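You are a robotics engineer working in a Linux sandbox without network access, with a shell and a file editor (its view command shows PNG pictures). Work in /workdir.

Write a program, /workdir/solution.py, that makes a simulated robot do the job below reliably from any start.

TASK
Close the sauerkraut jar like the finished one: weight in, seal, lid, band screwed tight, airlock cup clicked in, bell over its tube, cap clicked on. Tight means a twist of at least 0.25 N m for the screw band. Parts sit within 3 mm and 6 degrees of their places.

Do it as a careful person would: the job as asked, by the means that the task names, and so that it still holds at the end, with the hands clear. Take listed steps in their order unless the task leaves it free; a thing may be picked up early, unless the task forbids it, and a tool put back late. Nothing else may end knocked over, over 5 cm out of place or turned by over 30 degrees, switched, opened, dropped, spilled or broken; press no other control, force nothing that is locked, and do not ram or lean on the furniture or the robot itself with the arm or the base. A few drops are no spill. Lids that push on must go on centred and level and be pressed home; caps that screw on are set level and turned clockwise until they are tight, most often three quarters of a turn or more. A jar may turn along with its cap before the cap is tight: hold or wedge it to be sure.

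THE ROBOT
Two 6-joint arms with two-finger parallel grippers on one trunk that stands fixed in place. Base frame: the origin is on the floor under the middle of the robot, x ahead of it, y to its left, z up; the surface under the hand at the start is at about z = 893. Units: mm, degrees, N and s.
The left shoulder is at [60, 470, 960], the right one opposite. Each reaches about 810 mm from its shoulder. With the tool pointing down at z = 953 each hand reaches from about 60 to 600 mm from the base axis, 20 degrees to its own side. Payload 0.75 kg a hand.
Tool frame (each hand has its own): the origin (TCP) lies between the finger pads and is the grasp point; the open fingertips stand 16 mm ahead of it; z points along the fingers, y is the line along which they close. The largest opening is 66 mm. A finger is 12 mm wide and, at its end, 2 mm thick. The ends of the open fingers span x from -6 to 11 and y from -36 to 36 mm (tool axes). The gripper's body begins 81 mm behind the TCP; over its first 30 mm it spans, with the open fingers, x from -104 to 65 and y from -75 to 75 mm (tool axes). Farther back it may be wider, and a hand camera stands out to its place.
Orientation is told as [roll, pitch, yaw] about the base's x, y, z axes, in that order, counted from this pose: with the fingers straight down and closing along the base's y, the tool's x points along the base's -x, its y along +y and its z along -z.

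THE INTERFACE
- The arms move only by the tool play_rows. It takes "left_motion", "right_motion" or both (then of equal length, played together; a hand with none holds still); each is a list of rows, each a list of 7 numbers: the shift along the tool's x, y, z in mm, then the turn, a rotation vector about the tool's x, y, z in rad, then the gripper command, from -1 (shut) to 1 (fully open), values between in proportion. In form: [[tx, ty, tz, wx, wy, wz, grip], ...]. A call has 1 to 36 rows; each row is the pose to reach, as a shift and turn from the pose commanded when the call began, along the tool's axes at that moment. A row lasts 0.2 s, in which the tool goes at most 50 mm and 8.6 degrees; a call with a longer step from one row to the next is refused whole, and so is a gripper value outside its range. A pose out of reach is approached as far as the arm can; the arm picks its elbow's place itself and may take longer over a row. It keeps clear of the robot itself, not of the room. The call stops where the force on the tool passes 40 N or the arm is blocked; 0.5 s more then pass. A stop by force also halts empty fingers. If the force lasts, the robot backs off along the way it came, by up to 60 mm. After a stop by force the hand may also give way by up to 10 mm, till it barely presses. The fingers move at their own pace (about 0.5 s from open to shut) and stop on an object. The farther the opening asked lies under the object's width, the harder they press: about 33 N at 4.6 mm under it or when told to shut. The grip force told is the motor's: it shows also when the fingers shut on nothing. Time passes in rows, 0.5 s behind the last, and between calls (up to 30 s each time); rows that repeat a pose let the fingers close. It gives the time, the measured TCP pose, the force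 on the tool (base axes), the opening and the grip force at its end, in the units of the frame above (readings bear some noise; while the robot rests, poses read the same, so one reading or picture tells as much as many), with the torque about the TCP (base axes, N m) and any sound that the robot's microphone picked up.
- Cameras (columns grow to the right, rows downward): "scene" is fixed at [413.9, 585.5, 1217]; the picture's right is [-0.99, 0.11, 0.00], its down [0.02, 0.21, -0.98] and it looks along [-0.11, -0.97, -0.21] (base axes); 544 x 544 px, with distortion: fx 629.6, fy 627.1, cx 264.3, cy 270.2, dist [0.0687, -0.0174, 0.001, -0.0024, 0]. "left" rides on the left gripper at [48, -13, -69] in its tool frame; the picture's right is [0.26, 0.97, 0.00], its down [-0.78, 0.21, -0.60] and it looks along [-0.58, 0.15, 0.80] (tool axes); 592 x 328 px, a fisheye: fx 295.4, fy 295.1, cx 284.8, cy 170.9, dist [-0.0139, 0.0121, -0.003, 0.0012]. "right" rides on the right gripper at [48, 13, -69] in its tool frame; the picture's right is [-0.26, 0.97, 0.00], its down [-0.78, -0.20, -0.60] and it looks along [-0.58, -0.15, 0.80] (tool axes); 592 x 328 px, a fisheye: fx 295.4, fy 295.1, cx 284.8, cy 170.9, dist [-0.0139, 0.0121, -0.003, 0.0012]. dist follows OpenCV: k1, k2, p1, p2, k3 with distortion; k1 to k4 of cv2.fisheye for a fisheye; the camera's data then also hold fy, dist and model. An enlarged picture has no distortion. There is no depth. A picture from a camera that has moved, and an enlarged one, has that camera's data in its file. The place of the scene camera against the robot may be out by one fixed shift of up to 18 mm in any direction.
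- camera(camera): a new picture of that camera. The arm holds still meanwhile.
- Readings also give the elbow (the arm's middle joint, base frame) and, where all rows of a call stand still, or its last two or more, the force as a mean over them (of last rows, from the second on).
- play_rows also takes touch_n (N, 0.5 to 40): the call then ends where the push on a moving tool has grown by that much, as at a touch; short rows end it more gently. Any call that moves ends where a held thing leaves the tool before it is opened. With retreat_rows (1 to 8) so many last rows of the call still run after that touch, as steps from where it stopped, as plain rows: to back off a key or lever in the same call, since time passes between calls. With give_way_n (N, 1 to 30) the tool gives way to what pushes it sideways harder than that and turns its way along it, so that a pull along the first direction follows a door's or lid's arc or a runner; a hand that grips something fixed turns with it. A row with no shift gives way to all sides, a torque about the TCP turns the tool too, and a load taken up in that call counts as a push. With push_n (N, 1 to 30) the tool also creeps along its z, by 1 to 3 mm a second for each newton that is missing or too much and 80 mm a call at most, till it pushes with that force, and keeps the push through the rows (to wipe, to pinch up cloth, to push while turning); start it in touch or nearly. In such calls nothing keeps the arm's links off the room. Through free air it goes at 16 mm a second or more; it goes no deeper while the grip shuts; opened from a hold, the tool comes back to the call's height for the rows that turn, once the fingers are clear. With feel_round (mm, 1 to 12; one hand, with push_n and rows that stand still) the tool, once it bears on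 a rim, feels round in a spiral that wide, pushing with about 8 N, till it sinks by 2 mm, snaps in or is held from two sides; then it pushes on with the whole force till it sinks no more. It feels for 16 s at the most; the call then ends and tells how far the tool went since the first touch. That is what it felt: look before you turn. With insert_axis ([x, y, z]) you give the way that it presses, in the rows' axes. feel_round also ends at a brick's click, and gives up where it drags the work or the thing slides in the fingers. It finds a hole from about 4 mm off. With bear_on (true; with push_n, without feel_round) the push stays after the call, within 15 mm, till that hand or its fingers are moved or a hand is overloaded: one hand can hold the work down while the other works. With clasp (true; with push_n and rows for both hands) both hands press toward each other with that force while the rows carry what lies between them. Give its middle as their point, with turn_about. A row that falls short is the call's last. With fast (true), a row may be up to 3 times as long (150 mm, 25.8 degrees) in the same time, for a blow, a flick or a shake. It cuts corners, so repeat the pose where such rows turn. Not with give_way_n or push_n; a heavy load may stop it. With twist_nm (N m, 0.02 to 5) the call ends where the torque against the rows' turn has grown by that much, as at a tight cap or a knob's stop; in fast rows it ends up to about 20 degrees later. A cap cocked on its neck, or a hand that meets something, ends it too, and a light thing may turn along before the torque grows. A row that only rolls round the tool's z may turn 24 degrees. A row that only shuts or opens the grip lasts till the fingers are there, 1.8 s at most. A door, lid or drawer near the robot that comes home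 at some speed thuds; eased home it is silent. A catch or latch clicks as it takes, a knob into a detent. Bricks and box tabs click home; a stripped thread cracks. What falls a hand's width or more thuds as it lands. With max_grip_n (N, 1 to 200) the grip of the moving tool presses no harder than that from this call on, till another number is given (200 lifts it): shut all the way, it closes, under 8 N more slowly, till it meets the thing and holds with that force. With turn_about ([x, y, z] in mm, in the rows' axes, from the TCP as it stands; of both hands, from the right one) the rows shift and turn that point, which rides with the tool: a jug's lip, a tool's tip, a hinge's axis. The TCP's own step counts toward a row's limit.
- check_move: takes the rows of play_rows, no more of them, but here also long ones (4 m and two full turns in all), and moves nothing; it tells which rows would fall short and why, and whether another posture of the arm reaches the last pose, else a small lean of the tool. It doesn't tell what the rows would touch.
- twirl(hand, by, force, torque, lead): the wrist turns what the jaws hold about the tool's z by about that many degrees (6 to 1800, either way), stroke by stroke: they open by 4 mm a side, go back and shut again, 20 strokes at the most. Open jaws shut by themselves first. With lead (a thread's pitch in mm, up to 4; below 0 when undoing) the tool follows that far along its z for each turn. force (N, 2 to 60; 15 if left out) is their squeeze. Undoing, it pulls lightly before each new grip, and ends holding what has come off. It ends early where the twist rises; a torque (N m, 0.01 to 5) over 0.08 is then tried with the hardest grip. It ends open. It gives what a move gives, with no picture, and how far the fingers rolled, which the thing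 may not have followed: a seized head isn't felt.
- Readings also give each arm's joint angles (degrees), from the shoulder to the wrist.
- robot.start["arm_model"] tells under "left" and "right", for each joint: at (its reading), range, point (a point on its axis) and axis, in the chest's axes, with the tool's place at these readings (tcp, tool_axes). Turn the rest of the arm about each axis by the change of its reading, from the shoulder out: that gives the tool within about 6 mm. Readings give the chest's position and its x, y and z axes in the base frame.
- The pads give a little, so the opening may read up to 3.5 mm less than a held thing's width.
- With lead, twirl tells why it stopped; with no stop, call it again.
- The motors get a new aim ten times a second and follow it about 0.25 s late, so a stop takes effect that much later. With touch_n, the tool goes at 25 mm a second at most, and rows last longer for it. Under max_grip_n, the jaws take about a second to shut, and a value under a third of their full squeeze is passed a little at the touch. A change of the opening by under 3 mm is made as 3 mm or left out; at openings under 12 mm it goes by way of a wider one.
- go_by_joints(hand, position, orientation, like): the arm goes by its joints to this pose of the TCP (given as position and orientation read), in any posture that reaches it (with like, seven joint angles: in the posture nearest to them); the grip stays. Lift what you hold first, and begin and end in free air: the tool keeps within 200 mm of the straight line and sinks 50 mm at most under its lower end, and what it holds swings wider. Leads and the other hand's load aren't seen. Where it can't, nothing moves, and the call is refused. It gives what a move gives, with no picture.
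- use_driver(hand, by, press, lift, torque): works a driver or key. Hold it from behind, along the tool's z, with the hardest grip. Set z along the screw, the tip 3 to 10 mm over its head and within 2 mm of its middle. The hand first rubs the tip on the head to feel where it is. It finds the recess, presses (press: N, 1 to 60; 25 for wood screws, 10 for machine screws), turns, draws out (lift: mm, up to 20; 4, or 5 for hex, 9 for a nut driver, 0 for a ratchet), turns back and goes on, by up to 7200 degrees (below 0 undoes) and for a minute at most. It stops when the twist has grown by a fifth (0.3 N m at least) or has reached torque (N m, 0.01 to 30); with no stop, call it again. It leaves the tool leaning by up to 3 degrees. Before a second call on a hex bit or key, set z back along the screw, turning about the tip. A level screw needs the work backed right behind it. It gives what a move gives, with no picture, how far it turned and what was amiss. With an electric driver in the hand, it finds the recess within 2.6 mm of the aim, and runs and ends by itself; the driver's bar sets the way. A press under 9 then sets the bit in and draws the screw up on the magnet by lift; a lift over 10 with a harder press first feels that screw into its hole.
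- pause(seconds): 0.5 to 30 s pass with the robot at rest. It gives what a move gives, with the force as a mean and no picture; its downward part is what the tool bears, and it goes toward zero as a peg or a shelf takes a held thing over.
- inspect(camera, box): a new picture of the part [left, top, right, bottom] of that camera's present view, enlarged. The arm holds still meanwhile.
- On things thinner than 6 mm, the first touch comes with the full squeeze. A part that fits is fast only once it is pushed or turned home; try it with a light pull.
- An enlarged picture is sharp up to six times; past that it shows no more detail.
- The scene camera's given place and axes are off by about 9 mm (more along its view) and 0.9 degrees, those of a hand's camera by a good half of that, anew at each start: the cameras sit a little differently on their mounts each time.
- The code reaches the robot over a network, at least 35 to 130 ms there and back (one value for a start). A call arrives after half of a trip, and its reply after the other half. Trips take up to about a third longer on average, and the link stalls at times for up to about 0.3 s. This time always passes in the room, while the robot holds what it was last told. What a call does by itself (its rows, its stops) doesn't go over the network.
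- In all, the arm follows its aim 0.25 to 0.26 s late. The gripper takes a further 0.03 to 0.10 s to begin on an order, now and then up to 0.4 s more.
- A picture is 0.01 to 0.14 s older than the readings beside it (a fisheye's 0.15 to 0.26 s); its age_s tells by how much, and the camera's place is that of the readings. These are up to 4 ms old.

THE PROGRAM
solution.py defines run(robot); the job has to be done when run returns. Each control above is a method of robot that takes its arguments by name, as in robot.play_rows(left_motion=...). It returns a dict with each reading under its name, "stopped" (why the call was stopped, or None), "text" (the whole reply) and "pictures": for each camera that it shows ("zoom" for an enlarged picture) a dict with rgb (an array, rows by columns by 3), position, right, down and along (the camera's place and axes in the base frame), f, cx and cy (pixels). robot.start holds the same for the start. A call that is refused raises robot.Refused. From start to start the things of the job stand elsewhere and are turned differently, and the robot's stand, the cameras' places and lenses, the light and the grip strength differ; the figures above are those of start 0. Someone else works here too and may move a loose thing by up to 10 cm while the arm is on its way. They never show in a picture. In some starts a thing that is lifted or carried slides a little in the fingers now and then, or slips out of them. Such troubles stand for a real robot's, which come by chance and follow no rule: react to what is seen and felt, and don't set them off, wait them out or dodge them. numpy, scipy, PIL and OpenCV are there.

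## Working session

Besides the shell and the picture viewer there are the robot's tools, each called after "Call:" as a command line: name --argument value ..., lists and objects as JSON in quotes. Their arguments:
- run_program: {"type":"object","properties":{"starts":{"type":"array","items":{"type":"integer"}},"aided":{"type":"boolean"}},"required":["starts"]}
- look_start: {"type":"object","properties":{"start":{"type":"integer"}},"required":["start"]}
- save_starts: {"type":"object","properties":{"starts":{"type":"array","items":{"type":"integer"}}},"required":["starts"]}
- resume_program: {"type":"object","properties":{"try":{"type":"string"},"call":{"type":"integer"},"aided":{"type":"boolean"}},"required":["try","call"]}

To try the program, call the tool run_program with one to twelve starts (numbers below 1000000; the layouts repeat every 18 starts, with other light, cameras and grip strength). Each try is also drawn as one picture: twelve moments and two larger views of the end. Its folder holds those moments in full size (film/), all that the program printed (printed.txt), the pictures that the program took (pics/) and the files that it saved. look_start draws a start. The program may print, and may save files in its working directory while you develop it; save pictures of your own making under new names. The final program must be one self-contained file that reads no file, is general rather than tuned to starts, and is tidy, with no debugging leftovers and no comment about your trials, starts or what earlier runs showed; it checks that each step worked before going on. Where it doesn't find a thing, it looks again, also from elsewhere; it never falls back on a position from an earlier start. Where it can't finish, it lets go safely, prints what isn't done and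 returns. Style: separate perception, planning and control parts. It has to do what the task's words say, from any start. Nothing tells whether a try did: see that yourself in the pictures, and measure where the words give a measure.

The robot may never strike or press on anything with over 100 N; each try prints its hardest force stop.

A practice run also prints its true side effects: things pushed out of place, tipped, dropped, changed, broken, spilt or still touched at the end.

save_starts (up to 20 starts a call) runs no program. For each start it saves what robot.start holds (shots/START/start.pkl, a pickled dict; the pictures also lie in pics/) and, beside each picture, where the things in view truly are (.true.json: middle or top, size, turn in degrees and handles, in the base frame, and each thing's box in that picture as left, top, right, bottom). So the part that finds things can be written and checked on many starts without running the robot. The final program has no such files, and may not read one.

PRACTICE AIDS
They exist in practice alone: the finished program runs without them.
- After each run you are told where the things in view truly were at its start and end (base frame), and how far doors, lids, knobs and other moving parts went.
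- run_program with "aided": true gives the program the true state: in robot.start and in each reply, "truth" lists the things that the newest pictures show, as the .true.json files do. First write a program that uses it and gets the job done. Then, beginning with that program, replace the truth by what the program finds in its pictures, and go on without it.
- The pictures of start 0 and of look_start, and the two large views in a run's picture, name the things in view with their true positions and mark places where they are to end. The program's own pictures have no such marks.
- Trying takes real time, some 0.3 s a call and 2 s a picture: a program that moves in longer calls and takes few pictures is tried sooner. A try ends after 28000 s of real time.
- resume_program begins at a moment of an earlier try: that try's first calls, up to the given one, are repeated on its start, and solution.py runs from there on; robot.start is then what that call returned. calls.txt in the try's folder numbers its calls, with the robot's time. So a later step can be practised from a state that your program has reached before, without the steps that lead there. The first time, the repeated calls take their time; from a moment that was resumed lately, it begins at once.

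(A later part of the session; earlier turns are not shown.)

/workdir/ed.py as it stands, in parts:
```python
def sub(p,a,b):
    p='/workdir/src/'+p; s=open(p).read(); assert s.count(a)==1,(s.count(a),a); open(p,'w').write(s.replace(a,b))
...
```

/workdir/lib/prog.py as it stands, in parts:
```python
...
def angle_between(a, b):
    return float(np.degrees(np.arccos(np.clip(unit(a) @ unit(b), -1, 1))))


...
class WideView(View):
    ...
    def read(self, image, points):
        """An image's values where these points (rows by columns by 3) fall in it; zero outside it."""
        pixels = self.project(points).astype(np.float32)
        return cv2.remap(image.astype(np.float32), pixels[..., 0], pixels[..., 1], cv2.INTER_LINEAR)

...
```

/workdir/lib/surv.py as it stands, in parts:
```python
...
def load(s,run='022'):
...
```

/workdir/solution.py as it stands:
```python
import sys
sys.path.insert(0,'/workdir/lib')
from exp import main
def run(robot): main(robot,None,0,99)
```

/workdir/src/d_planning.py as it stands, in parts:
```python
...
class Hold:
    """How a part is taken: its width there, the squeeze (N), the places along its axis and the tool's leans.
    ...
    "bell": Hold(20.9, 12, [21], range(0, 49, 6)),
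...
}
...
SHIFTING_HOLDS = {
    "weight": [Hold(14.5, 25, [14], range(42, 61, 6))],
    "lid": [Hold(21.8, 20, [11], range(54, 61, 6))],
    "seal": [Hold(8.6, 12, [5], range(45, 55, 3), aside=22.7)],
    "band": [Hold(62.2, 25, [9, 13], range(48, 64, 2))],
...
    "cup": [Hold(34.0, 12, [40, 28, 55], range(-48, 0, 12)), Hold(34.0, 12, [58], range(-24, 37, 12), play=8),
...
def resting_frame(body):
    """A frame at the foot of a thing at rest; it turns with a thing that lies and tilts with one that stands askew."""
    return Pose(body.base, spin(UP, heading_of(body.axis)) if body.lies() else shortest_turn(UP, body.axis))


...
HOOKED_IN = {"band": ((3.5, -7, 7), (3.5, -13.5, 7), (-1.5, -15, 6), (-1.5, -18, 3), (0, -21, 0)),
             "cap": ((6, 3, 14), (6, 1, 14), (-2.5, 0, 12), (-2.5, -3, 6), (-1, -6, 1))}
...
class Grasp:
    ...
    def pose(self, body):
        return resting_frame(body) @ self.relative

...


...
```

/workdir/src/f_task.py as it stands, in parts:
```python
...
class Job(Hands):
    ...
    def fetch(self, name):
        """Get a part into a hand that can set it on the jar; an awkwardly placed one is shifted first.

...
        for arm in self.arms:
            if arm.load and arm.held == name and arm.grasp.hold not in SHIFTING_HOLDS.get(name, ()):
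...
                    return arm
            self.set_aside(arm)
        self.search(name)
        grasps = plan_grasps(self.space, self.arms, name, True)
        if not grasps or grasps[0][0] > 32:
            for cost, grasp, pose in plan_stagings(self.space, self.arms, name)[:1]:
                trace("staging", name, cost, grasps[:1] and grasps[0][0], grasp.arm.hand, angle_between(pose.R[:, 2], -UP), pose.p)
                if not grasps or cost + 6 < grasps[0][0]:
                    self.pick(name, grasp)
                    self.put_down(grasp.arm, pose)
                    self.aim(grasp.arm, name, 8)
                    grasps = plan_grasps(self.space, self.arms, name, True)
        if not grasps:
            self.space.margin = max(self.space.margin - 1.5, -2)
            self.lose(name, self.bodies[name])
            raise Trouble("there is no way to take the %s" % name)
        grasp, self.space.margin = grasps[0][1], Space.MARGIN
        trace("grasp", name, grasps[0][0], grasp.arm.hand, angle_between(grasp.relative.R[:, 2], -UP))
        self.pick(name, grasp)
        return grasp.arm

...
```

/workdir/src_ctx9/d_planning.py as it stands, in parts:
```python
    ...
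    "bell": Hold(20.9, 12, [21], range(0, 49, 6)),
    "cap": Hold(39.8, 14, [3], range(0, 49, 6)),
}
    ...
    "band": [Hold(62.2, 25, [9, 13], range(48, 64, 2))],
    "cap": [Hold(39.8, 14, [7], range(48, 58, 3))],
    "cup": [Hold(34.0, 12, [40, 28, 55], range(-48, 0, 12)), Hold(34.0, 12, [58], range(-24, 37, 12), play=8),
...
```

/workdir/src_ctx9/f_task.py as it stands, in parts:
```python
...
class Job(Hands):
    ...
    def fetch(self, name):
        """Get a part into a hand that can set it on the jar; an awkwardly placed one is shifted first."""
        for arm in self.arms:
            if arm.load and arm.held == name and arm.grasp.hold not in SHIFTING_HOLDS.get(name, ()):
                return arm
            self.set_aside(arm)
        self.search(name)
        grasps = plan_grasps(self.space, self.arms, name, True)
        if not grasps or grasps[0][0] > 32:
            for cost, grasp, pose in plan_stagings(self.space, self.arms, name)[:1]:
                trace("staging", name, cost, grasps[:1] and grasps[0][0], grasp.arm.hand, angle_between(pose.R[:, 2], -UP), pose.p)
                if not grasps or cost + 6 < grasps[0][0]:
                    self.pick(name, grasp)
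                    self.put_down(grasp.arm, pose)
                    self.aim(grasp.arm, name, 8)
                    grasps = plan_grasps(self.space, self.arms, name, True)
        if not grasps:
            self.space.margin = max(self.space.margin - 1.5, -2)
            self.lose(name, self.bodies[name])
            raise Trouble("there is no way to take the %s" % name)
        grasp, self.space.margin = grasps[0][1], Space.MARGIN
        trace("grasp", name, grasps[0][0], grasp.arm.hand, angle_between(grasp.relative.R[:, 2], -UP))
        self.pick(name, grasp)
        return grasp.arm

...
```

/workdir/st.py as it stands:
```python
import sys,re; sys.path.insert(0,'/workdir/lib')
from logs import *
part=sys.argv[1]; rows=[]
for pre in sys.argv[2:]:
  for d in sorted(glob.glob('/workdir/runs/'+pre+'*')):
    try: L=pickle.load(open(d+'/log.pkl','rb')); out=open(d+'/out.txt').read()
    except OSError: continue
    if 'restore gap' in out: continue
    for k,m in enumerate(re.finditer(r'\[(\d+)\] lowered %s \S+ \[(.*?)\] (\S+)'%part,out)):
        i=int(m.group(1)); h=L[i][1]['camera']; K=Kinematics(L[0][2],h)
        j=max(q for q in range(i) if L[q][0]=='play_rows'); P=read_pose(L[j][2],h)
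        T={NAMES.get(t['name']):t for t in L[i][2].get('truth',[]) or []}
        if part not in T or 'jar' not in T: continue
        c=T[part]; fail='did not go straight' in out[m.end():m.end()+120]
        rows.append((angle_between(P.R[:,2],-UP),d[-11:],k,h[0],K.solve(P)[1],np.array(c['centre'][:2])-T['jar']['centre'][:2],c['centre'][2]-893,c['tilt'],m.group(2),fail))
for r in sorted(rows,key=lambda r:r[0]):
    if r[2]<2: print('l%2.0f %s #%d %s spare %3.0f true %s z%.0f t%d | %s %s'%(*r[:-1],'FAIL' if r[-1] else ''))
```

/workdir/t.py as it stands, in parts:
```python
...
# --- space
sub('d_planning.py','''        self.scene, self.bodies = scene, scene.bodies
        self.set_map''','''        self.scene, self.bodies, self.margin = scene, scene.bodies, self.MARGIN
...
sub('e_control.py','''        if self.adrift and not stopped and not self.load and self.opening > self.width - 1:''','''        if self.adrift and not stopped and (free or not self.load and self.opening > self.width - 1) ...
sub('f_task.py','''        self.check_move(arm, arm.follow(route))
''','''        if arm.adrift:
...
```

```bash
cd /workdir; cat > /tmp/e4.py <<'E'
import sys; sys.path.insert(0,'/workdir')
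from ed import *
sub('d_planning.py','''    "cap": Hold(39.8, 14, [3], range(0, 49, 6)),''','''    "cap": Hold(39.8, 14, [3], range(0, 43, 6)),''')
sub('d_planning.py','''    "cap": [Hold(39.8, 14, [7], range(48, 58, 3))],''','''    "cap": [Hold(39.8, 14, [3], (48,)), Hold(39.8, 14, [7], range(48, 58, 3))],''')
sub('d_planning.py','''        return resting_frame(body) @ self.relative
''','''        return resting_frame(body) @ self.relative

    def skew(self, load):
        """How far (degrees) the part has turned in the fingers."""
        return angle_between(self.pose(self.body).R @ load.axis, self.body.axis)
''')
sub('f_task.py','''            if arm.load and arm.held == name and arm.grasp.hold not in SHIFTING_HOLDS.get(name, ()):
                return arm
''','''            if arm.load and arm.held == name and arm.grasp.hold not in SHIFTING_HOLDS.get(name, ()):
                if name not in HOOKED_IN or arm.grasp.skew(arm.load) < 12 and len(self.misses[name, arm.hand]) % 3 != 2:
                    return arm
''')
sub('f_task.py','''        """Get a part into a hand that can set it on the jar; an awkwardly placed one is shifted first."""''',
'''        """Get a part into a hand that can set it on the jar; an awkwardly placed one is shifted first.

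        A close-fitting part that has turned in the fingers, or has missed twice, is put down and taken anew."""''')
E
python3 /tmp/e4.py; python3 build.py; python3 st.py band 044 045 046 | cut -c1-100; grep -n "grasp\b" src/f_task.py | head -30
```

```text
l12 045_start40 #0 l spare  72 true [0. 0.] z129 t1 | -0.38  0.93 -0.74 
l12 045_start51 #0 r spare  66 true [1. 1.] z130 t3 |  0.77 -0.42 -0.81 
l13 045_start47 #0 l spare  69 true [1. 1.] z130 t1 |  1.78  2.31 -0.66 
l14 045_start43 #0 l spare  64 true [0. 0.] z130 t0 | 1.   0.51 0.67 
l16 046_start38 #0 l spare  73 true [0. 0.] z129 t0 | -0.23  1.09 -1.04 
l18 045_start36 #0 r spare 120 true [0. 0.] z129 t0 | -0.05  0.11 -0.7  
l18 044_start78 #0 r spare  54 true [0. 1.] z129 t0 | -0.56 -0.38  1.25 
l20 044_start43 #0 l spare  60 true [0. 0.] z129 t0 |  0.21  1.05 -0.32 
l21 044_start31 #0 l spare  91 true [0. 0.] z129 t0 |  0.67 -0.43 -0.42 
l22 044_start32 #0 l spare  79 true [0. 0.] z130 t0 | -0.78  0.38 -0.1  
l25 045_start56 #0 l spare 105 true [0. 0.] z129 t0 |  0.94 -0.66  1.13 
l26 044_start33 #0 r spare  74 true [0. 0.] z129 t0 | -0.26 -0.32 -1.11 
l30 046_start36 #0 r spare 131 true [0. 1.] z129 t0 |  0.08  0.21 -0.45 
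l30 044_start30 #0 l spare  51 true [0. 0.] z131 t1 |  0.38 -1.25  1.03 
l36 046_start42 #0 r spare 159 true [1. 1.] z129 t1 |  0.2  -0.05 -1.42 
l37 044_start34 #0 l spare  71 true [-1.  0.] z129 t1 | -2.57 -1.33 -1.17 
l40 046_start53 #0 l spare 170 true [-1.  1.] z131 t1 |  1.1  -0.22  0.95 
l41 045_start53 #0 l spare  57 true [1. 0.] z129 t1 | -0.09  0.92  0.99 
l41 046_start52 #0 l spare  59 true [-1. -1.] z132 t0 |  0.5  -0.49  1.55 
l41 046_start41 #0 r spare  84 true [0. 0.] z129 t0 |  0.98  0.19 -1.39 
36:        if arm.width < 0.5 * arm.grasp.hold.width:
186:    def pick(self, name, grasp):
187:        arm, hold = grasp.arm, grasp.hold
190:        self.travel(arm, stand_off(grasp.pose(self.bodies[name])))
193:        self.slide(arm, stand_off(grasp.pose(body), CLOSE_OFF), speed=12)
195:        pose = grasp.pose(body)
205:        arm.load, arm.held, arm.grasp = body.carried(arm.pose.inverse()), name, grasp
234:        self.let_go(arm, arm.grasp.hold.opening)
239:            landings = plan_landings(self.space, arm.held, arm.grasp)
240:            self.put_down(arm, landings[0][2] if landings else arm.grasp.pose(arm.grasp.body))
332:            if arm.load and arm.held == name and arm.grasp.hold not in SHIFTING_HOLDS.get(name, ()):
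333:                if name not in HOOKED_IN or arm.grasp.skew(arm.load) < 12 and len(self.misses[name, arm.hand]) % 3 != 2:
339:            for cost, grasp, pose in plan_stagings(self.space, self.arms, name)[:1]:
340:                trace("staging", name, cost, grasps[:1] and grasps[0][0], grasp.arm.hand, angle_between(pose.R[:, 2], -UP), pose.p)
342:                    self.pick(name, grasp)
343:                    self.put_down(grasp.arm, pose)
344:                    self.aim(grasp.arm, name, 8)
350:        grasp, self.space.margin = grasps[0][1], Space.MARGIN
351:        trace("grasp", name, grasps[0][0], grasp.arm.hand, angle_between(grasp.relative.R[:, 2], -UP))
352:        self.pick(name, grasp)
353:        return grasp.arm
```

```bash
cd /workdir; cat build.py; (timeout 500 python3 t_plan.py 0 2 4 8 9 11 > /tmp/a.txt 2>&1 &  timeout 500 python3 t_plan.py 12 13 14 16 17 5 > /tmp/b.txt 2>&1; wait); cat /tmp/a.txt /tmp/b.txt | sed 's/ .*bell/ bell/'
```

```text
import glob,sys,ast
s=''.join(open(f).read() for f in sorted(glob.glob('/workdir/src/*.py')))
open('/workdir/lib/prog.py','w').write(s)
if len(sys.argv)>1:
    L=s.split('\n'); drop=set()
    for n in ast.walk(ast.parse(s)):
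        if isinstance(n,ast.Expr) and isinstance(n.value,ast.Call) and getattr(n.value.func,'id','') in('trace','show'): drop|=set(range(n.lineno-1,n.end_lineno))
        if isinstance(n,ast.FunctionDef) and n.name in('trace','show'): drop|=set(range(n.lineno-1,n.end_lineno+2))
    s='\n'.join(l for i,l in enumerate(L) if i not in drop); compile(s,'s','exec')
    open('/workdir/solution.py','w').write(s)
0 bell:R30/l48 cap:R25/l30 48s
2 bell:L12/l42 cap:-[R28/l30 w40] 50s
4 bell:L8/l24 cap:-[R19/l24 w40] 37s
8 bell:L6/l24 cap:L12/l42 37s
9 bell:L6/l24 cap:L23/l42 30s
11 bell:L9/l30 cap:L19/l42 26s
12 bell:R14/l48 cap:R15/l42 23s
13 bell:L6/l24 cap:-[R20/l30 w40] 10s
14 bell:L6/l24 cap:L18/l42 30s
16 bell:R15/l48 cap:R6/l18 42s
17 bell:-[R65/l60 w21] cap:R13/l42 24s
5 bell:R15/l48 cap:R12/l42 28s
```

```bash
cd /workdir; python3 build.py x; python3 -m pyflakes solution.py 2>&1 | head; cat > unused.py <<'E'
import ast,re,collections
s=open('solution.py').read(); t=ast.parse(s)
words=collections.Counter(re.findall(r'[A-Za-z_]\w*',s))
for n in ast.walk(t):
    if isinstance(n,(ast.FunctionDef,ast.ClassDef)) and words[n.name]<2 and not n.name.startswith('__'): print('unused def',n.name)
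    if isinstance(n,ast.FunctionDef):
        st={x.id for x in ast.walk(n) if isinstance(x,ast.Name) and isinstance(x.ctx,ast.Store)}|{a.arg for a in n.args.args}
        ld={x.id for x in ast.walk(n) if isinstance(x,ast.Name) and isinstance(x.ctx,ast.Load)}
        for v in st-ld-{'_','self'}: print('unused var',n.name,v)
    if isinstance(n,ast.Attribute) and isinstance(n.ctx,ast.Store) and words[n.attr]<2: print('unused attr',n.attr)
for n in t.body:
    for x in ast.walk(n) if isinstance(n,(ast.Assign,ast.Import,ast.ImportFrom)) else ():
        nm=x.id if isinstance(x,ast.Name) and isinstance(x.ctx,ast.Store) else (x.asname or x.name) if isinstance(x,ast.alias) else None
        if nm and words[nm]<2: print('unused',nm)
print(len(s.split('\n')),'lines; longest',max(map(len,s.split('\n'))))
E
python3 unused.py; grep -n "open(\|pickle\|truth\|trace\|show(" solution.py
```

```text
python3.13: No module named pyflakes
unused var depth clear
2425 lines; longest 139
941:        tilt = 2 * np.trace(fit.cov[3:, 3:]) + np.radians(0.4) ** 2 if upright else 1e6
```

Call:
run_program --starts '[110,113,121,123,112,119]'

```text
start 110: the program ran to its end; ended at 817 s after 516 calls; force stops 0; side effects: none; picture: runs/047_start110/film.png
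truly, at the start (base frame, mm): sauerkraut jar middle [474.0, 123.0, 955.0], turned -103.0 degrees; pickle weight middle [414.0, 32.0, 906.0], turned 76.0 degrees; jar seal middle [445.0, -48.0, 898.0], turned -55.0 degrees; airlock lid middle [629.0, -13.0, 904.0], turned 102.0 degrees; airlock bell middle [347.0, 107.0, 908.0], turned 0.0 degrees; screw band middle [370.0, 182.0, 902.0], turned -134.0 degrees; airlock cup middle [578.0, 337.0, 910.0], turned -103.0 degrees; dust cap middle [499.0, 21.0, 899.0], turned -137.0 degrees; airlock stand middle [440.0, 242.0, 903.0], turned -135.0 degrees; finished kraut jar middle [601.0, 205.0, 992.0], turned -90.0 degrees
truly, at the end (base frame, mm): sauerkraut jar middle [416.0, 96.0, 955.0], turned -108.0 degrees; pickle weight middle [418.0, 96.0, 996.0], turned 33.0 degrees; jar seal middle [416.0, 96.0, 1016.0], turned -26.0 degrees; airlock lid middle [416.0, 96.0, 1026.0], turned 74.0 degrees; airlock bell middle [416.0, 96.0, 1061.0], turned -40.0 degrees; screw band middle [416.0, 96.0, 1016.0], turned 5.0 degrees; airlock cup middle [416.0, 96.0, 1055.0], turned 81.0 degrees; dust cap middle [416.0, 96.0, 1084.0], turned -175.0 degrees; airlock stand middle [440.0, 242.0, 903.0], turned -135.0 degrees
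truly, parts that move: waffle iron lid turns from 0 (shut) to 100 (open) degrees: -0 at the start, -0 to -0 on the way, -0 at the end; top baking drawer slides from 0 (shut) to 392 (open) mm: 0 at the start, 0 to 0 on the way, 0 at the end; waffle iron dial turns from 0 (shut) to 90 (open) degrees: 0 at the start, 0 to 0 on the way, 0 at the end; vacuum pump knob slides from 0 (shut) to 26 (open) mm: -0 at the start, -0 to -0 on the way, -0 at the end; vacuum canister lid turns from 0 (shut) to 102 (open) degrees: -0 at the start, -0 to -0 on the way, -0 at the end; second baking drawer slides from 0 (shut) to 392 (open) mm: 0 at the start, 0 to 0 on the way, 0 at the end
seal on: the seal is not where it was
The jar is closed.

start 113: the program ran to its end; ended at 772 s after 454 calls; force stops 0; side effects: none; picture: runs/047_start113/film.png
truly, at the start (base frame, mm): sauerkraut jar middle [460.0, 11.0, 955.0], turned -116.0 degrees; pickle weight middle [306.0, 134.0, 906.0], turned 66.0 degrees; jar seal middle [334.0, 40.0, 898.0], turned 30.0 degrees; airlock lid middle [360.0, -45.0, 904.0], turned 174.0 degrees; airlock bell middle [473.0, -174.0, 908.0], turned 69.0 degrees; screw band middle [439.0, 126.0, 902.0], turned -35.0 degrees; airlock cup middle [613.0, 98.0, 910.0], turned -17.0 degrees; dust cap middle [439.0, -88.0, 899.0], turned 178.0 degrees; waffle iron lid middle [470.0, -348.0, 982.0], turned to -0.0 degrees (shut 0.0, open 100.0); airlock stand middle [532.0, 110.0, 903.0], turned -180.0 degrees; waffle iron dial middle [528.0, -262.0, 929.0], turned to 0.0 degrees (shut 0.0, open 90.0); waffle iron middle [470.0, -365.0, 929.0], turned -180.0 degrees; finished kraut jar middle [620.0, -30.0, 992.0], turned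 -135.0 degrees; batter jug middle [634.0, -159.0, 943.0], turned 110.0 degrees
truly, at the end (base frame, mm): sauerkraut jar middle [364.0, 61.0, 955.0], turned -122.0 degrees; pickle weight middle [365.0, 62.0, 996.0], turned 44.0 degrees; jar seal middle [363.0, 62.0, 1016.0], turned 22.0 degrees; airlock lid middle [364.0, 62.0, 1026.0], turned -150.0 degrees; airlock bell middle [363.0, 62.0, 1061.0], turned 152.0 degrees; screw band middle [364.0, 61.0, 1016.0], turned 156.0 degrees; airlock cup middle [364.0, 62.0, 1055.0], turned 72.0 degrees; dust cap middle [364.0, 62.0, 1084.0], turned -123.0 degrees; waffle iron lid middle [470.0, -348.0, 982.0], turned to -0.0 degrees (shut 0.0, open 100.0); waffle iron middle [470.0, -365.0, 929.0], turned -180.0 degrees; waffle iron dial middle [528.0, -262.0, 929.0], turned to 0.0 degrees (shut 0.0, open 90.0)
truly, parts that move: waffle iron lid turns from 0 (shut) to 100 (open) degrees: -0 at the start, -0 to -0 on the way, -0 at the end; waffle iron dial turns from 0 (shut) to 90 (open) degrees: 0 at the start, 0 to 0 on the way, 0 at the end; top baking drawer slides from 0 (shut) to 392 (open) mm: 0 at the start, 0 to 0 on the way, 0 at the end; vacuum pump knob slides from 0 (shut) to 26 (open) mm: -0 at the start, -0 to -0 on the way, -0 at the end; vacuum canister lid turns from 0 (shut) to 102 (open) degrees: -0 at the start, -0 to -0 on the way, -0 at the end; coffee mill crank turns from 0 (shut) to 360 (open) degrees: -0 at the start, -0 to -0 on the way, -0 at the end; vacuum release button slides from 0 (shut) to 3 (open) mm: -0 at the start, -0 to -0 on the way, -0 at the end; second baking drawer slides from 0 (shut) to 392 (open) mm: 0 at the start, 0 to 0 on the way, 0 at the end
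The jar is closed.

start 121: the program ran to its end; ended at 668 s after 434 calls; force stops 0; side effects: none; picture: runs/047_start121/film.png
truly, at the start (base frame, mm): sauerkraut jar middle [428.0, 112.0, 955.0], turned 109.0 degrees; pickle weight middle [493.0, -54.0, 906.0], turned -89.0 degrees; jar seal middle [387.0, -97.0, 898.0], turned 34.0 degrees; airlock lid middle [319.0, 87.0, 904.0], turned -44.0 degrees; airlock bell middle [343.0, -27.0, 908.0], turned -2.0 degrees; screw band middle [455.0, 212.0, 902.0], turned -168.0 degrees; airlock cup middle [630.0, 168.0, 910.0], turned -3.0 degrees; dust cap middle [517.0, 16.0, 899.0], turned 13.0 degrees; waffle iron lid middle [470.0, -249.0, 982.0], turned to -0.0 degrees (shut 0.0, open 100.0); airlock stand middle [532.0, 210.0, 903.0], turned 180.0 degrees; waffle iron middle [470.0, -266.0, 929.0], turned 180.0 degrees; waffle iron dial middle [528.0, -163.0, 929.0], turned to 0.0 degrees (shut 0.0, open 90.0); finished kraut jar middle [620.0, 70.0, 992.0], turned -135.0 degrees; batter jug middle [634.0, -59.0, 943.0], turned 110.0 degrees
truly, at the end (base frame, mm): sauerkraut jar middle [429.0, 114.0, 955.0], turned 102.0 degrees; pickle weight middle [431.0, 115.0, 996.0], turned -95.0 degrees; airlock lid middle [429.0, 114.0, 1026.0], turned -52.0 degrees; airlock bell middle [428.0, 114.0, 1061.0], turned 16.0 degrees; screw band middle [429.0, 114.0, 1016.0], turned 5.0 degrees; airlock cup middle [429.0, 114.0, 1055.0], turned 176.0 degrees; dust cap middle [429.0, 114.0, 1084.0], turned 68.0 degrees; waffle iron lid middle [470.0, -249.0, 982.0], turned to -0.0 degrees (shut 0.0, open 100.0); waffle iron middle [470.0, -266.0, 929.0], turned 180.0 degrees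; airlock stand middle [532.0, 210.0, 903.0], turned 180.0 degrees
truly, parts that move: waffle iron lid turns from 0 (shut) to 100 (open) degrees: -0 at the start, -0 to -0 on the way, -0 at the end; waffle iron dial turns from 0 (shut) to 90 (open) degrees: 0 at the start, 0 to 0 on the way, 0 at the end; top baking drawer slides from 0 (shut) to 392 (open) mm: 0 at the start, 0 to 0 on the way, 0 at the end; vacuum pump knob slides from 0 (shut) to 26 (open) mm: -0 at the start, -0 to -0 on the way, -0 at the end; vacuum canister lid turns from 0 (shut) to 102 (open) degrees: -0 at the start, -0 to -0 on the way, -0 at the end; vacuum release button slides from 0 (shut) to 3 (open) mm: -0 at the start, -0 to -0 on the way, -0 at the end; coffee mill crank turns from 0 (shut) to 360 (open) degrees: -0 at the start, -0 to -0 on the way, -0 at the end
cap clicked on: the cap is not where it was
The jar is closed.

start 123: the program ran to its end; ended at 765 s after 503 calls; force stops 0; side effects: none; picture: runs/047_start123/film.png
truly, at the start (base frame, mm): sauerkraut jar middle [503.0, -128.0, 955.0], turned 84.0 degrees; pickle weight middle [488.0, -294.0, 906.0], turned 152.0 degrees; jar seal middle [311.0, 55.0, 898.0], turned 124.0 degrees; airlock lid middle [375.0, -223.0, 904.0], turned -121.0 degrees; airlock bell middle [514.0, -46.0, 908.0], turned -80.0 degrees; screw band middle [422.0, 41.0, 902.0], turned -123.0 degrees; airlock cup middle [396.0, -46.0, 910.0], turned -107.0 degrees; dust cap middle [373.0, -114.0, 899.0], turned -86.0 degrees; waffle iron lid middle [470.0, -448.0, 982.0], turned to -0.0 degrees (shut 0.0, open 100.0); airlock stand middle [532.0, 10.0, 903.0], turned -180.0 degrees; waffle iron dial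 middle [528.0, -362.0, 929.0], turned to 0.0 degrees (shut 0.0, open 90.0); finished kraut jar middle [620.0, -130.0, 992.0], turned -135.0 degrees; waffle iron middle [470.0, -465.0, 929.0], turned -180.0 degrees; batter jug middle [634.0, -259.0, 943.0], turned 110.0 degrees
truly, at the end (base frame, mm): sauerkraut jar middle [460.0, -191.0, 955.0], turned 81.0 degrees; pickle weight middle [461.0, -192.0, 996.0], turned -106.0 degrees; jar seal middle [460.0, -191.0, 1016.0], turned 91.0 degrees; airlock lid middle [461.0, -192.0, 1026.0], turned -122.0 degrees; airlock bell middle [459.0, -193.0, 1061.0], turned -59.0 degrees; screw band middle [460.0, -191.0, 1016.0], turned 36.0 degrees; airlock cup middle [461.0, -192.0, 1055.0], turned -175.0 degrees; dust cap middle [461.0, -192.0, 1084.0], turned -71.0 degrees; waffle iron lid middle [470.0, -448.0, 982.0], turned to -0.0 degrees (shut 0.0, open 100.0); waffle iron middle [470.0, -465.0, 929.0], turned -180.0 degrees; waffle iron dial middle [528.0, -362.0, 929.0], turned to 0.0 degrees (shut 0.0, open 90.0)
truly, parts that move: waffle iron lid turns from 0 (shut) to 100 (open) degrees: -0 at the start, -0 to -0 on the way, -0 at the end; waffle iron dial turns from 0 (shut) to 90 (open) degrees: 0 at the start, 0 to 0 on the way, 0 at the end; top baking drawer slides from 0 (shut) to 392 (open) mm: 0 at the start, 0 to 0 on the way, 0 at the end; vacuum pump knob slides from 0 (shut) to 26 (open) mm: -0 at the start, -0 to -0 on the way, -0 at the end; vacuum canister lid turns from 0 (shut) to 102 (open) degrees: -0 at the start, -0 to -0 on the way, -0 at the end; vacuum release button slides from 0 (shut) to 3 (open) mm: -0 at the start, -0 to -0 on the way, -0 at the end; second baking drawer slides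 from 0 (shut) to 392 (open) mm: 0 at the start, 0 to 0 on the way, 0 at the end
The jar is closed.

start 112: the program ran to its end; ended at 859 s after 511 calls; force stops 0; side effects: none; picture: runs/047_start112/film.png
truly, at the start (base frame, mm): sauerkraut jar middle [442.0, 103.0, 955.0], turned -153.0 degrees; pickle weight middle [331.0, 58.0, 906.0], turned -137.0 degrees; jar seal middle [337.0, 182.0, 898.0], turned 14.0 degrees; airlock lid middle [380.0, -105.0, 904.0], turned -93.0 degrees; airlock bell middle [375.0, -8.0, 908.0], turned -175.0 degrees; screw band middle [455.0, 211.0, 902.0], turned -173.0 degrees; airlock cup middle [555.0, 175.0, 910.0], turned 110.0 degrees; dust cap middle [490.0, 8.0, 899.0], turned 25.0 degrees; waffle iron lid middle [470.0, -248.0, 982.0], turned to -0.0 degrees (shut 0.0, open 100.0); waffle iron middle [470.0, -265.0, 929.0], turned -180.0 degrees; airlock stand middle [532.0, 210.0, 903.0], turned -180.0 degrees; vacuum pump knob middle [700.0, -340.0, 1099.0], slid to -0.0 (shut 0.0, open 26.0); finished kraut jar middle [620.0, 70.0, 992.0], turned -135.0 degrees; vacuum canister lid middle [700.0, -333.0, 1042.0], turned to -0.0 degrees (shut 0.0, open 102.0); waffle iron dial middle [528.0, -162.0, 929.0], turned to 0.0 degrees (shut 0.0, open 90.0)
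truly, at the end (base frame, mm): sauerkraut jar middle [398.0, 103.0, 955.0], turned -165.0 degrees; pickle weight middle [396.0, 102.0, 996.0], turned -146.0 degrees; airlock lid middle [397.0, 103.0, 1026.0], turned -88.0 degrees; airlock bell middle [398.0, 102.0, 1061.0], turned 117.0 degrees; screw band middle [398.0, 103.0, 1016.0], turned 144.0 degrees; airlock cup middle [397.0, 103.0, 1055.0], turned 79.0 degrees; dust cap middle [397.0, 103.0, 1084.0], turned -22.0 degrees; waffle iron lid middle [470.0, -248.0, 982.0], turned to -0.0 degrees (shut 0.0, open 100.0); waffle iron middle [470.0, -265.0, 929.0], turned -180.0 degrees; airlock stand middle [532.0, 211.0, 903.0], turned -180.0 degrees
truly, parts that move: waffle iron lid turns from 0 (shut) to 100 (open) degrees: -0 at the start, -0 to -0 on the way, -0 at the end; vacuum pump knob slides from 0 (shut) to 26 (open) mm: -0 at the start, -0 to -0 on the way, -0 at the end; vacuum canister lid turns from 0 (shut) to 102 (open) degrees: -0 at the start, -0 to -0 on the way, -0 at the end; waffle iron dial turns from 0 (shut) to 90 (open) degrees: 0 at the start, 0 to 0 on the way, 0 at the end; top baking drawer slides from 0 (shut) to 392 (open) mm: 0 at the start, 0 to 0 on the way, 0 at the end; vacuum release button slides from 0 (shut) to 3 (open) mm: -0 at the start, -0 to -0 on the way, -0 at the end; coffee mill crank turns from 0 (shut) to 360 (open) degrees: -0 at the start, -0 to -0 on the way, -0 at the end
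bell over the tube: the bell is not where it was
The jar is closed.

start 119: the program ran to its end; ended at 777 s after 493 calls; force stops 0; side effects: none; picture: runs/047_start119/film.png
truly, at the start (base frame, mm): sauerkraut jar middle [437.0, 88.0, 955.0], turned -8.0 degrees; pickle weight middle [341.0, 231.0, 906.0], turned 122.0 degrees; jar seal middle [364.0, -12.0, 898.0], turned -28.0 degrees; airlock lid middle [329.0, 134.0, 904.0], turned -137.0 degrees; airlock bell middle [348.0, -117.0, 908.0], turned 21.0 degrees; screw band middle [453.0, 215.0, 902.0], turned 162.0 degrees; airlock cup middle [542.0, 168.0, 910.0], turned 97.0 degrees; dust cap middle [448.0, 5.0, 899.0], turned -176.0 degrees; waffle iron lid middle [470.0, -248.0, 982.0], turned to -0.0 degrees (shut 0.0, open 100.0); airlock stand middle [532.0, 210.0, 903.0], turned -180.0 degrees; waffle iron dial middle [528.0, -162.0, 929.0], turned to 0.0 degrees (shut 0.0, open 90.0); waffle iron middle [470.0, -265.0, 929.0], turned -180.0 degrees; finished kraut jar middle [620.0, 70.0, 992.0], turned -135.0 degrees; batter jug middle [634.0, -59.0, 943.0], turned 110.0 degrees
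truly, at the end (base frame, mm): sauerkraut jar middle [423.0, 112.0, 955.0], turned -8.0 degrees; pickle weight middle [425.0, 113.0, 996.0], turned 110.0 degrees; jar seal middle [423.0, 113.0, 1016.0], turned 0.0 degrees; airlock lid middle [423.0, 113.0, 1026.0], turned -134.0 degrees; airlock bell middle [423.0, 114.0, 1061.0], turned 41.0 degrees; screw band middle [423.0, 112.0, 1016.0], turned -20.0 degrees; airlock cup middle [423.0, 113.0, 1055.0], turned 119.0 degrees; dust cap middle [423.0, 113.0, 1084.0], turned 130.0 degrees; waffle iron lid middle [470.0, -248.0, 982.0], turned to -0.0 degrees (shut 0.0, open 100.0); waffle iron middle [470.0, -265.0, 929.0], turned -180.0 degrees; airlock stand middle [532.0, 210.0, 903.0], turned -180.0 degrees
truly, parts that move: waffle iron lid turns from 0 (shut) to 100 (open) degrees: -0 at the start, -0 to -0 on the way, -0 at the end; waffle iron dial turns from 0 (shut) to 90 (open) degrees: 0 at the start, 0 to 0 on the way, 0 at the end; top baking drawer slides from 0 (shut) to 392 (open) mm: 0 at the start, 0 to 0 on the way, 0 at the end; vacuum pump knob slides from 0 (shut) to 26 (open) mm: -0 at the start, -0 to -0 on the way, -0 at the end; vacuum canister lid turns from 0 (shut) to 102 (open) degrees: -0 at the start, -0 to -0 on the way, -0 at the end; vacuum release button slides from 0 (shut) to 3 (open) mm: -0 at the start, -0 to -0 on the way, -0 at the end; coffee mill crank turns from 0 (shut) to 360 (open) degrees: -0 at the start, -0 to -0 on the way, -0 at the end; second baking drawer slides from 0 (shut) to 392 (open) mm: 0 at the start, 0 to 0 on the way, 0 at the end
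The jar is closed.
```

```bash
cd /workdir; cp solution.py good_047.py; ls runs/047_start110; grep -n "twist_nm" runs/047_start110/calls.txt | cut -c1-260 | tail -4; grep -c "snap" runs/047_start*/calls.txt; for r in runs/046*; do echo $r; grep "turned " $r/out.txt | grep -v load | tail -2 | cut -c1-230; done
```

```text
calls.txt
film
film.png
pics
printed.txt
solution.py
runs/047_start110/calls.txt:0
runs/047_start112/calls.txt:0
runs/047_start113/calls.txt:0
runs/047_start119/calls.txt:0
runs/047_start121/calls.txt:0
runs/047_start123/calls.txt:0
runs/046_start36
[288] turned 606.9 127.64 stopped in row 24 (right hand): the torque grew by the amount asked; the commanded pose is now the measured one 60.3 [0.21, -0.23, -0.44] [ 423.95 -119.03 1027.84]
[289] turned 607.43 0.53 stopped in row 5 (right hand): the torque grew by the amount asked; the commanded pose is now the measured one 60.3 [-0.35, 0.3, -0.12] [ 423.65 -119.24 1027.74]
runs/046_start38
[349] turned 565.29 87.0 stopped in row 17 (left hand): the torque grew by the amount asked; the commanded pose is now the measured one 60.5 [-0.03, -0.23, -0.59] [ 412.93  104.19 1024.81]
[350] turned 565.22 -0.07 stopped in row 6 (left hand): the torque grew by the amount asked; the commanded pose is now the measured one 60.2 [0.33, 0.37, 0.0] [ 412.93  104.19 1024.78]
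runs/046_start41
[307] turned 552.87 74.39 stopped in row 14 (left hand): the torque grew by the amount asked; the commanded pose is now the measured one 60.3 [0.29, 0.25, -0.21] [ 362.64   63.25 1027.51]
[308] turned 553.49 0.62 stopped in row 4 (left hand): the torque grew by the amount asked; the commanded pose is now the measured one 60.3 [0.34, 0.26, -0.1] [ 362.84   63.35 1027.52]
runs/046_start42
[314] turned 547.14 68.79 stopped in row 14 (right hand): the torque grew by the amount asked; the commanded pose is now the measured one 60.6 [-0.35, 0.26, -0.16] [ 415.09 -114.06 1028.67]
[315] turned 551.78 4.64 stopped in row 5 (right hand): the torque grew by the amount asked; the commanded pose is now the measured one 60.3 [-0.38, 0.35, -0.02] [ 414.69 -114.25 1028.67]
runs/046_start52
[316] turned 571.74 93.28 stopped in row 18 (right hand): the torque grew by the amount asked; the commanded pose is now the measured one 60.5 [0.3, -0.2, -0.44] [ 378.49  -78.32 1028.21]
[317] turned 571.76 0.02 stopped in row 5 (right hand): the torque grew by the amount asked; the commanded pose is now the measured one 60.5 [0.3, -0.2, -0.02] [ 377.98  -78.62 1028.22]
runs/046_start53
[316] turned 550.13 72.05 stopped in row 15 (left hand): the torque grew by the amount asked; the commanded pose is now the measured one 60.5 [-0.12, 0.07, -0.09] [ 366.28   65.77 1028.66]
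[317] turned 554.06 3.93 stopped in row 6 (left hand): the torque grew by the amount asked; the commanded pose is now the measured one 60.5 [0.11, 0.15, -0.02] [ 366.59   65.67 1028.56]
```

View /workdir/runs/047_start121/film.png

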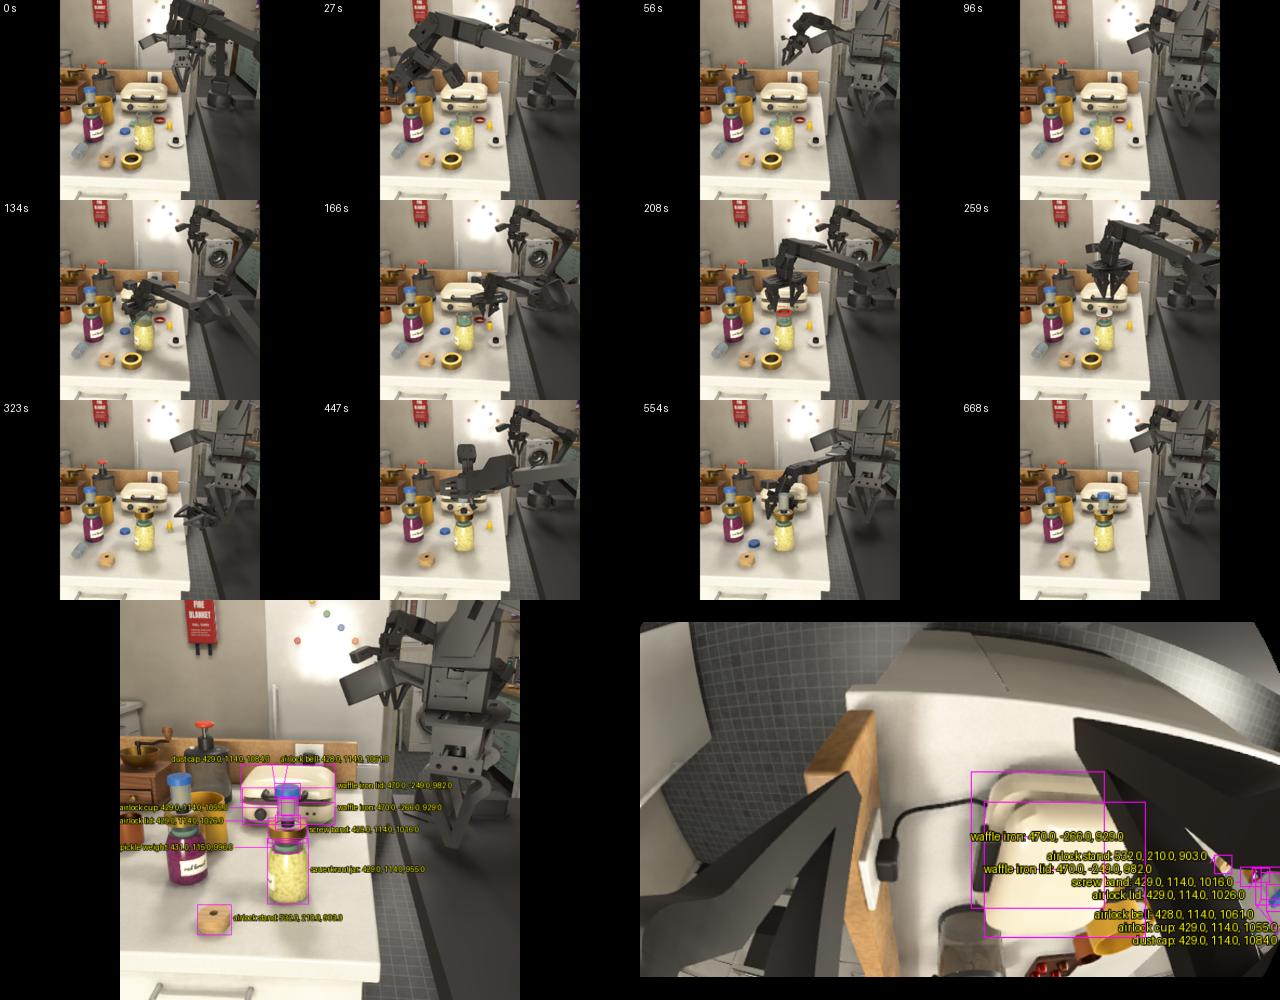

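```bash
cd /workdir && cmp solution.py good_047.py && echo same && wc -l solution.py
```

```text
same
2424 solution.py
```

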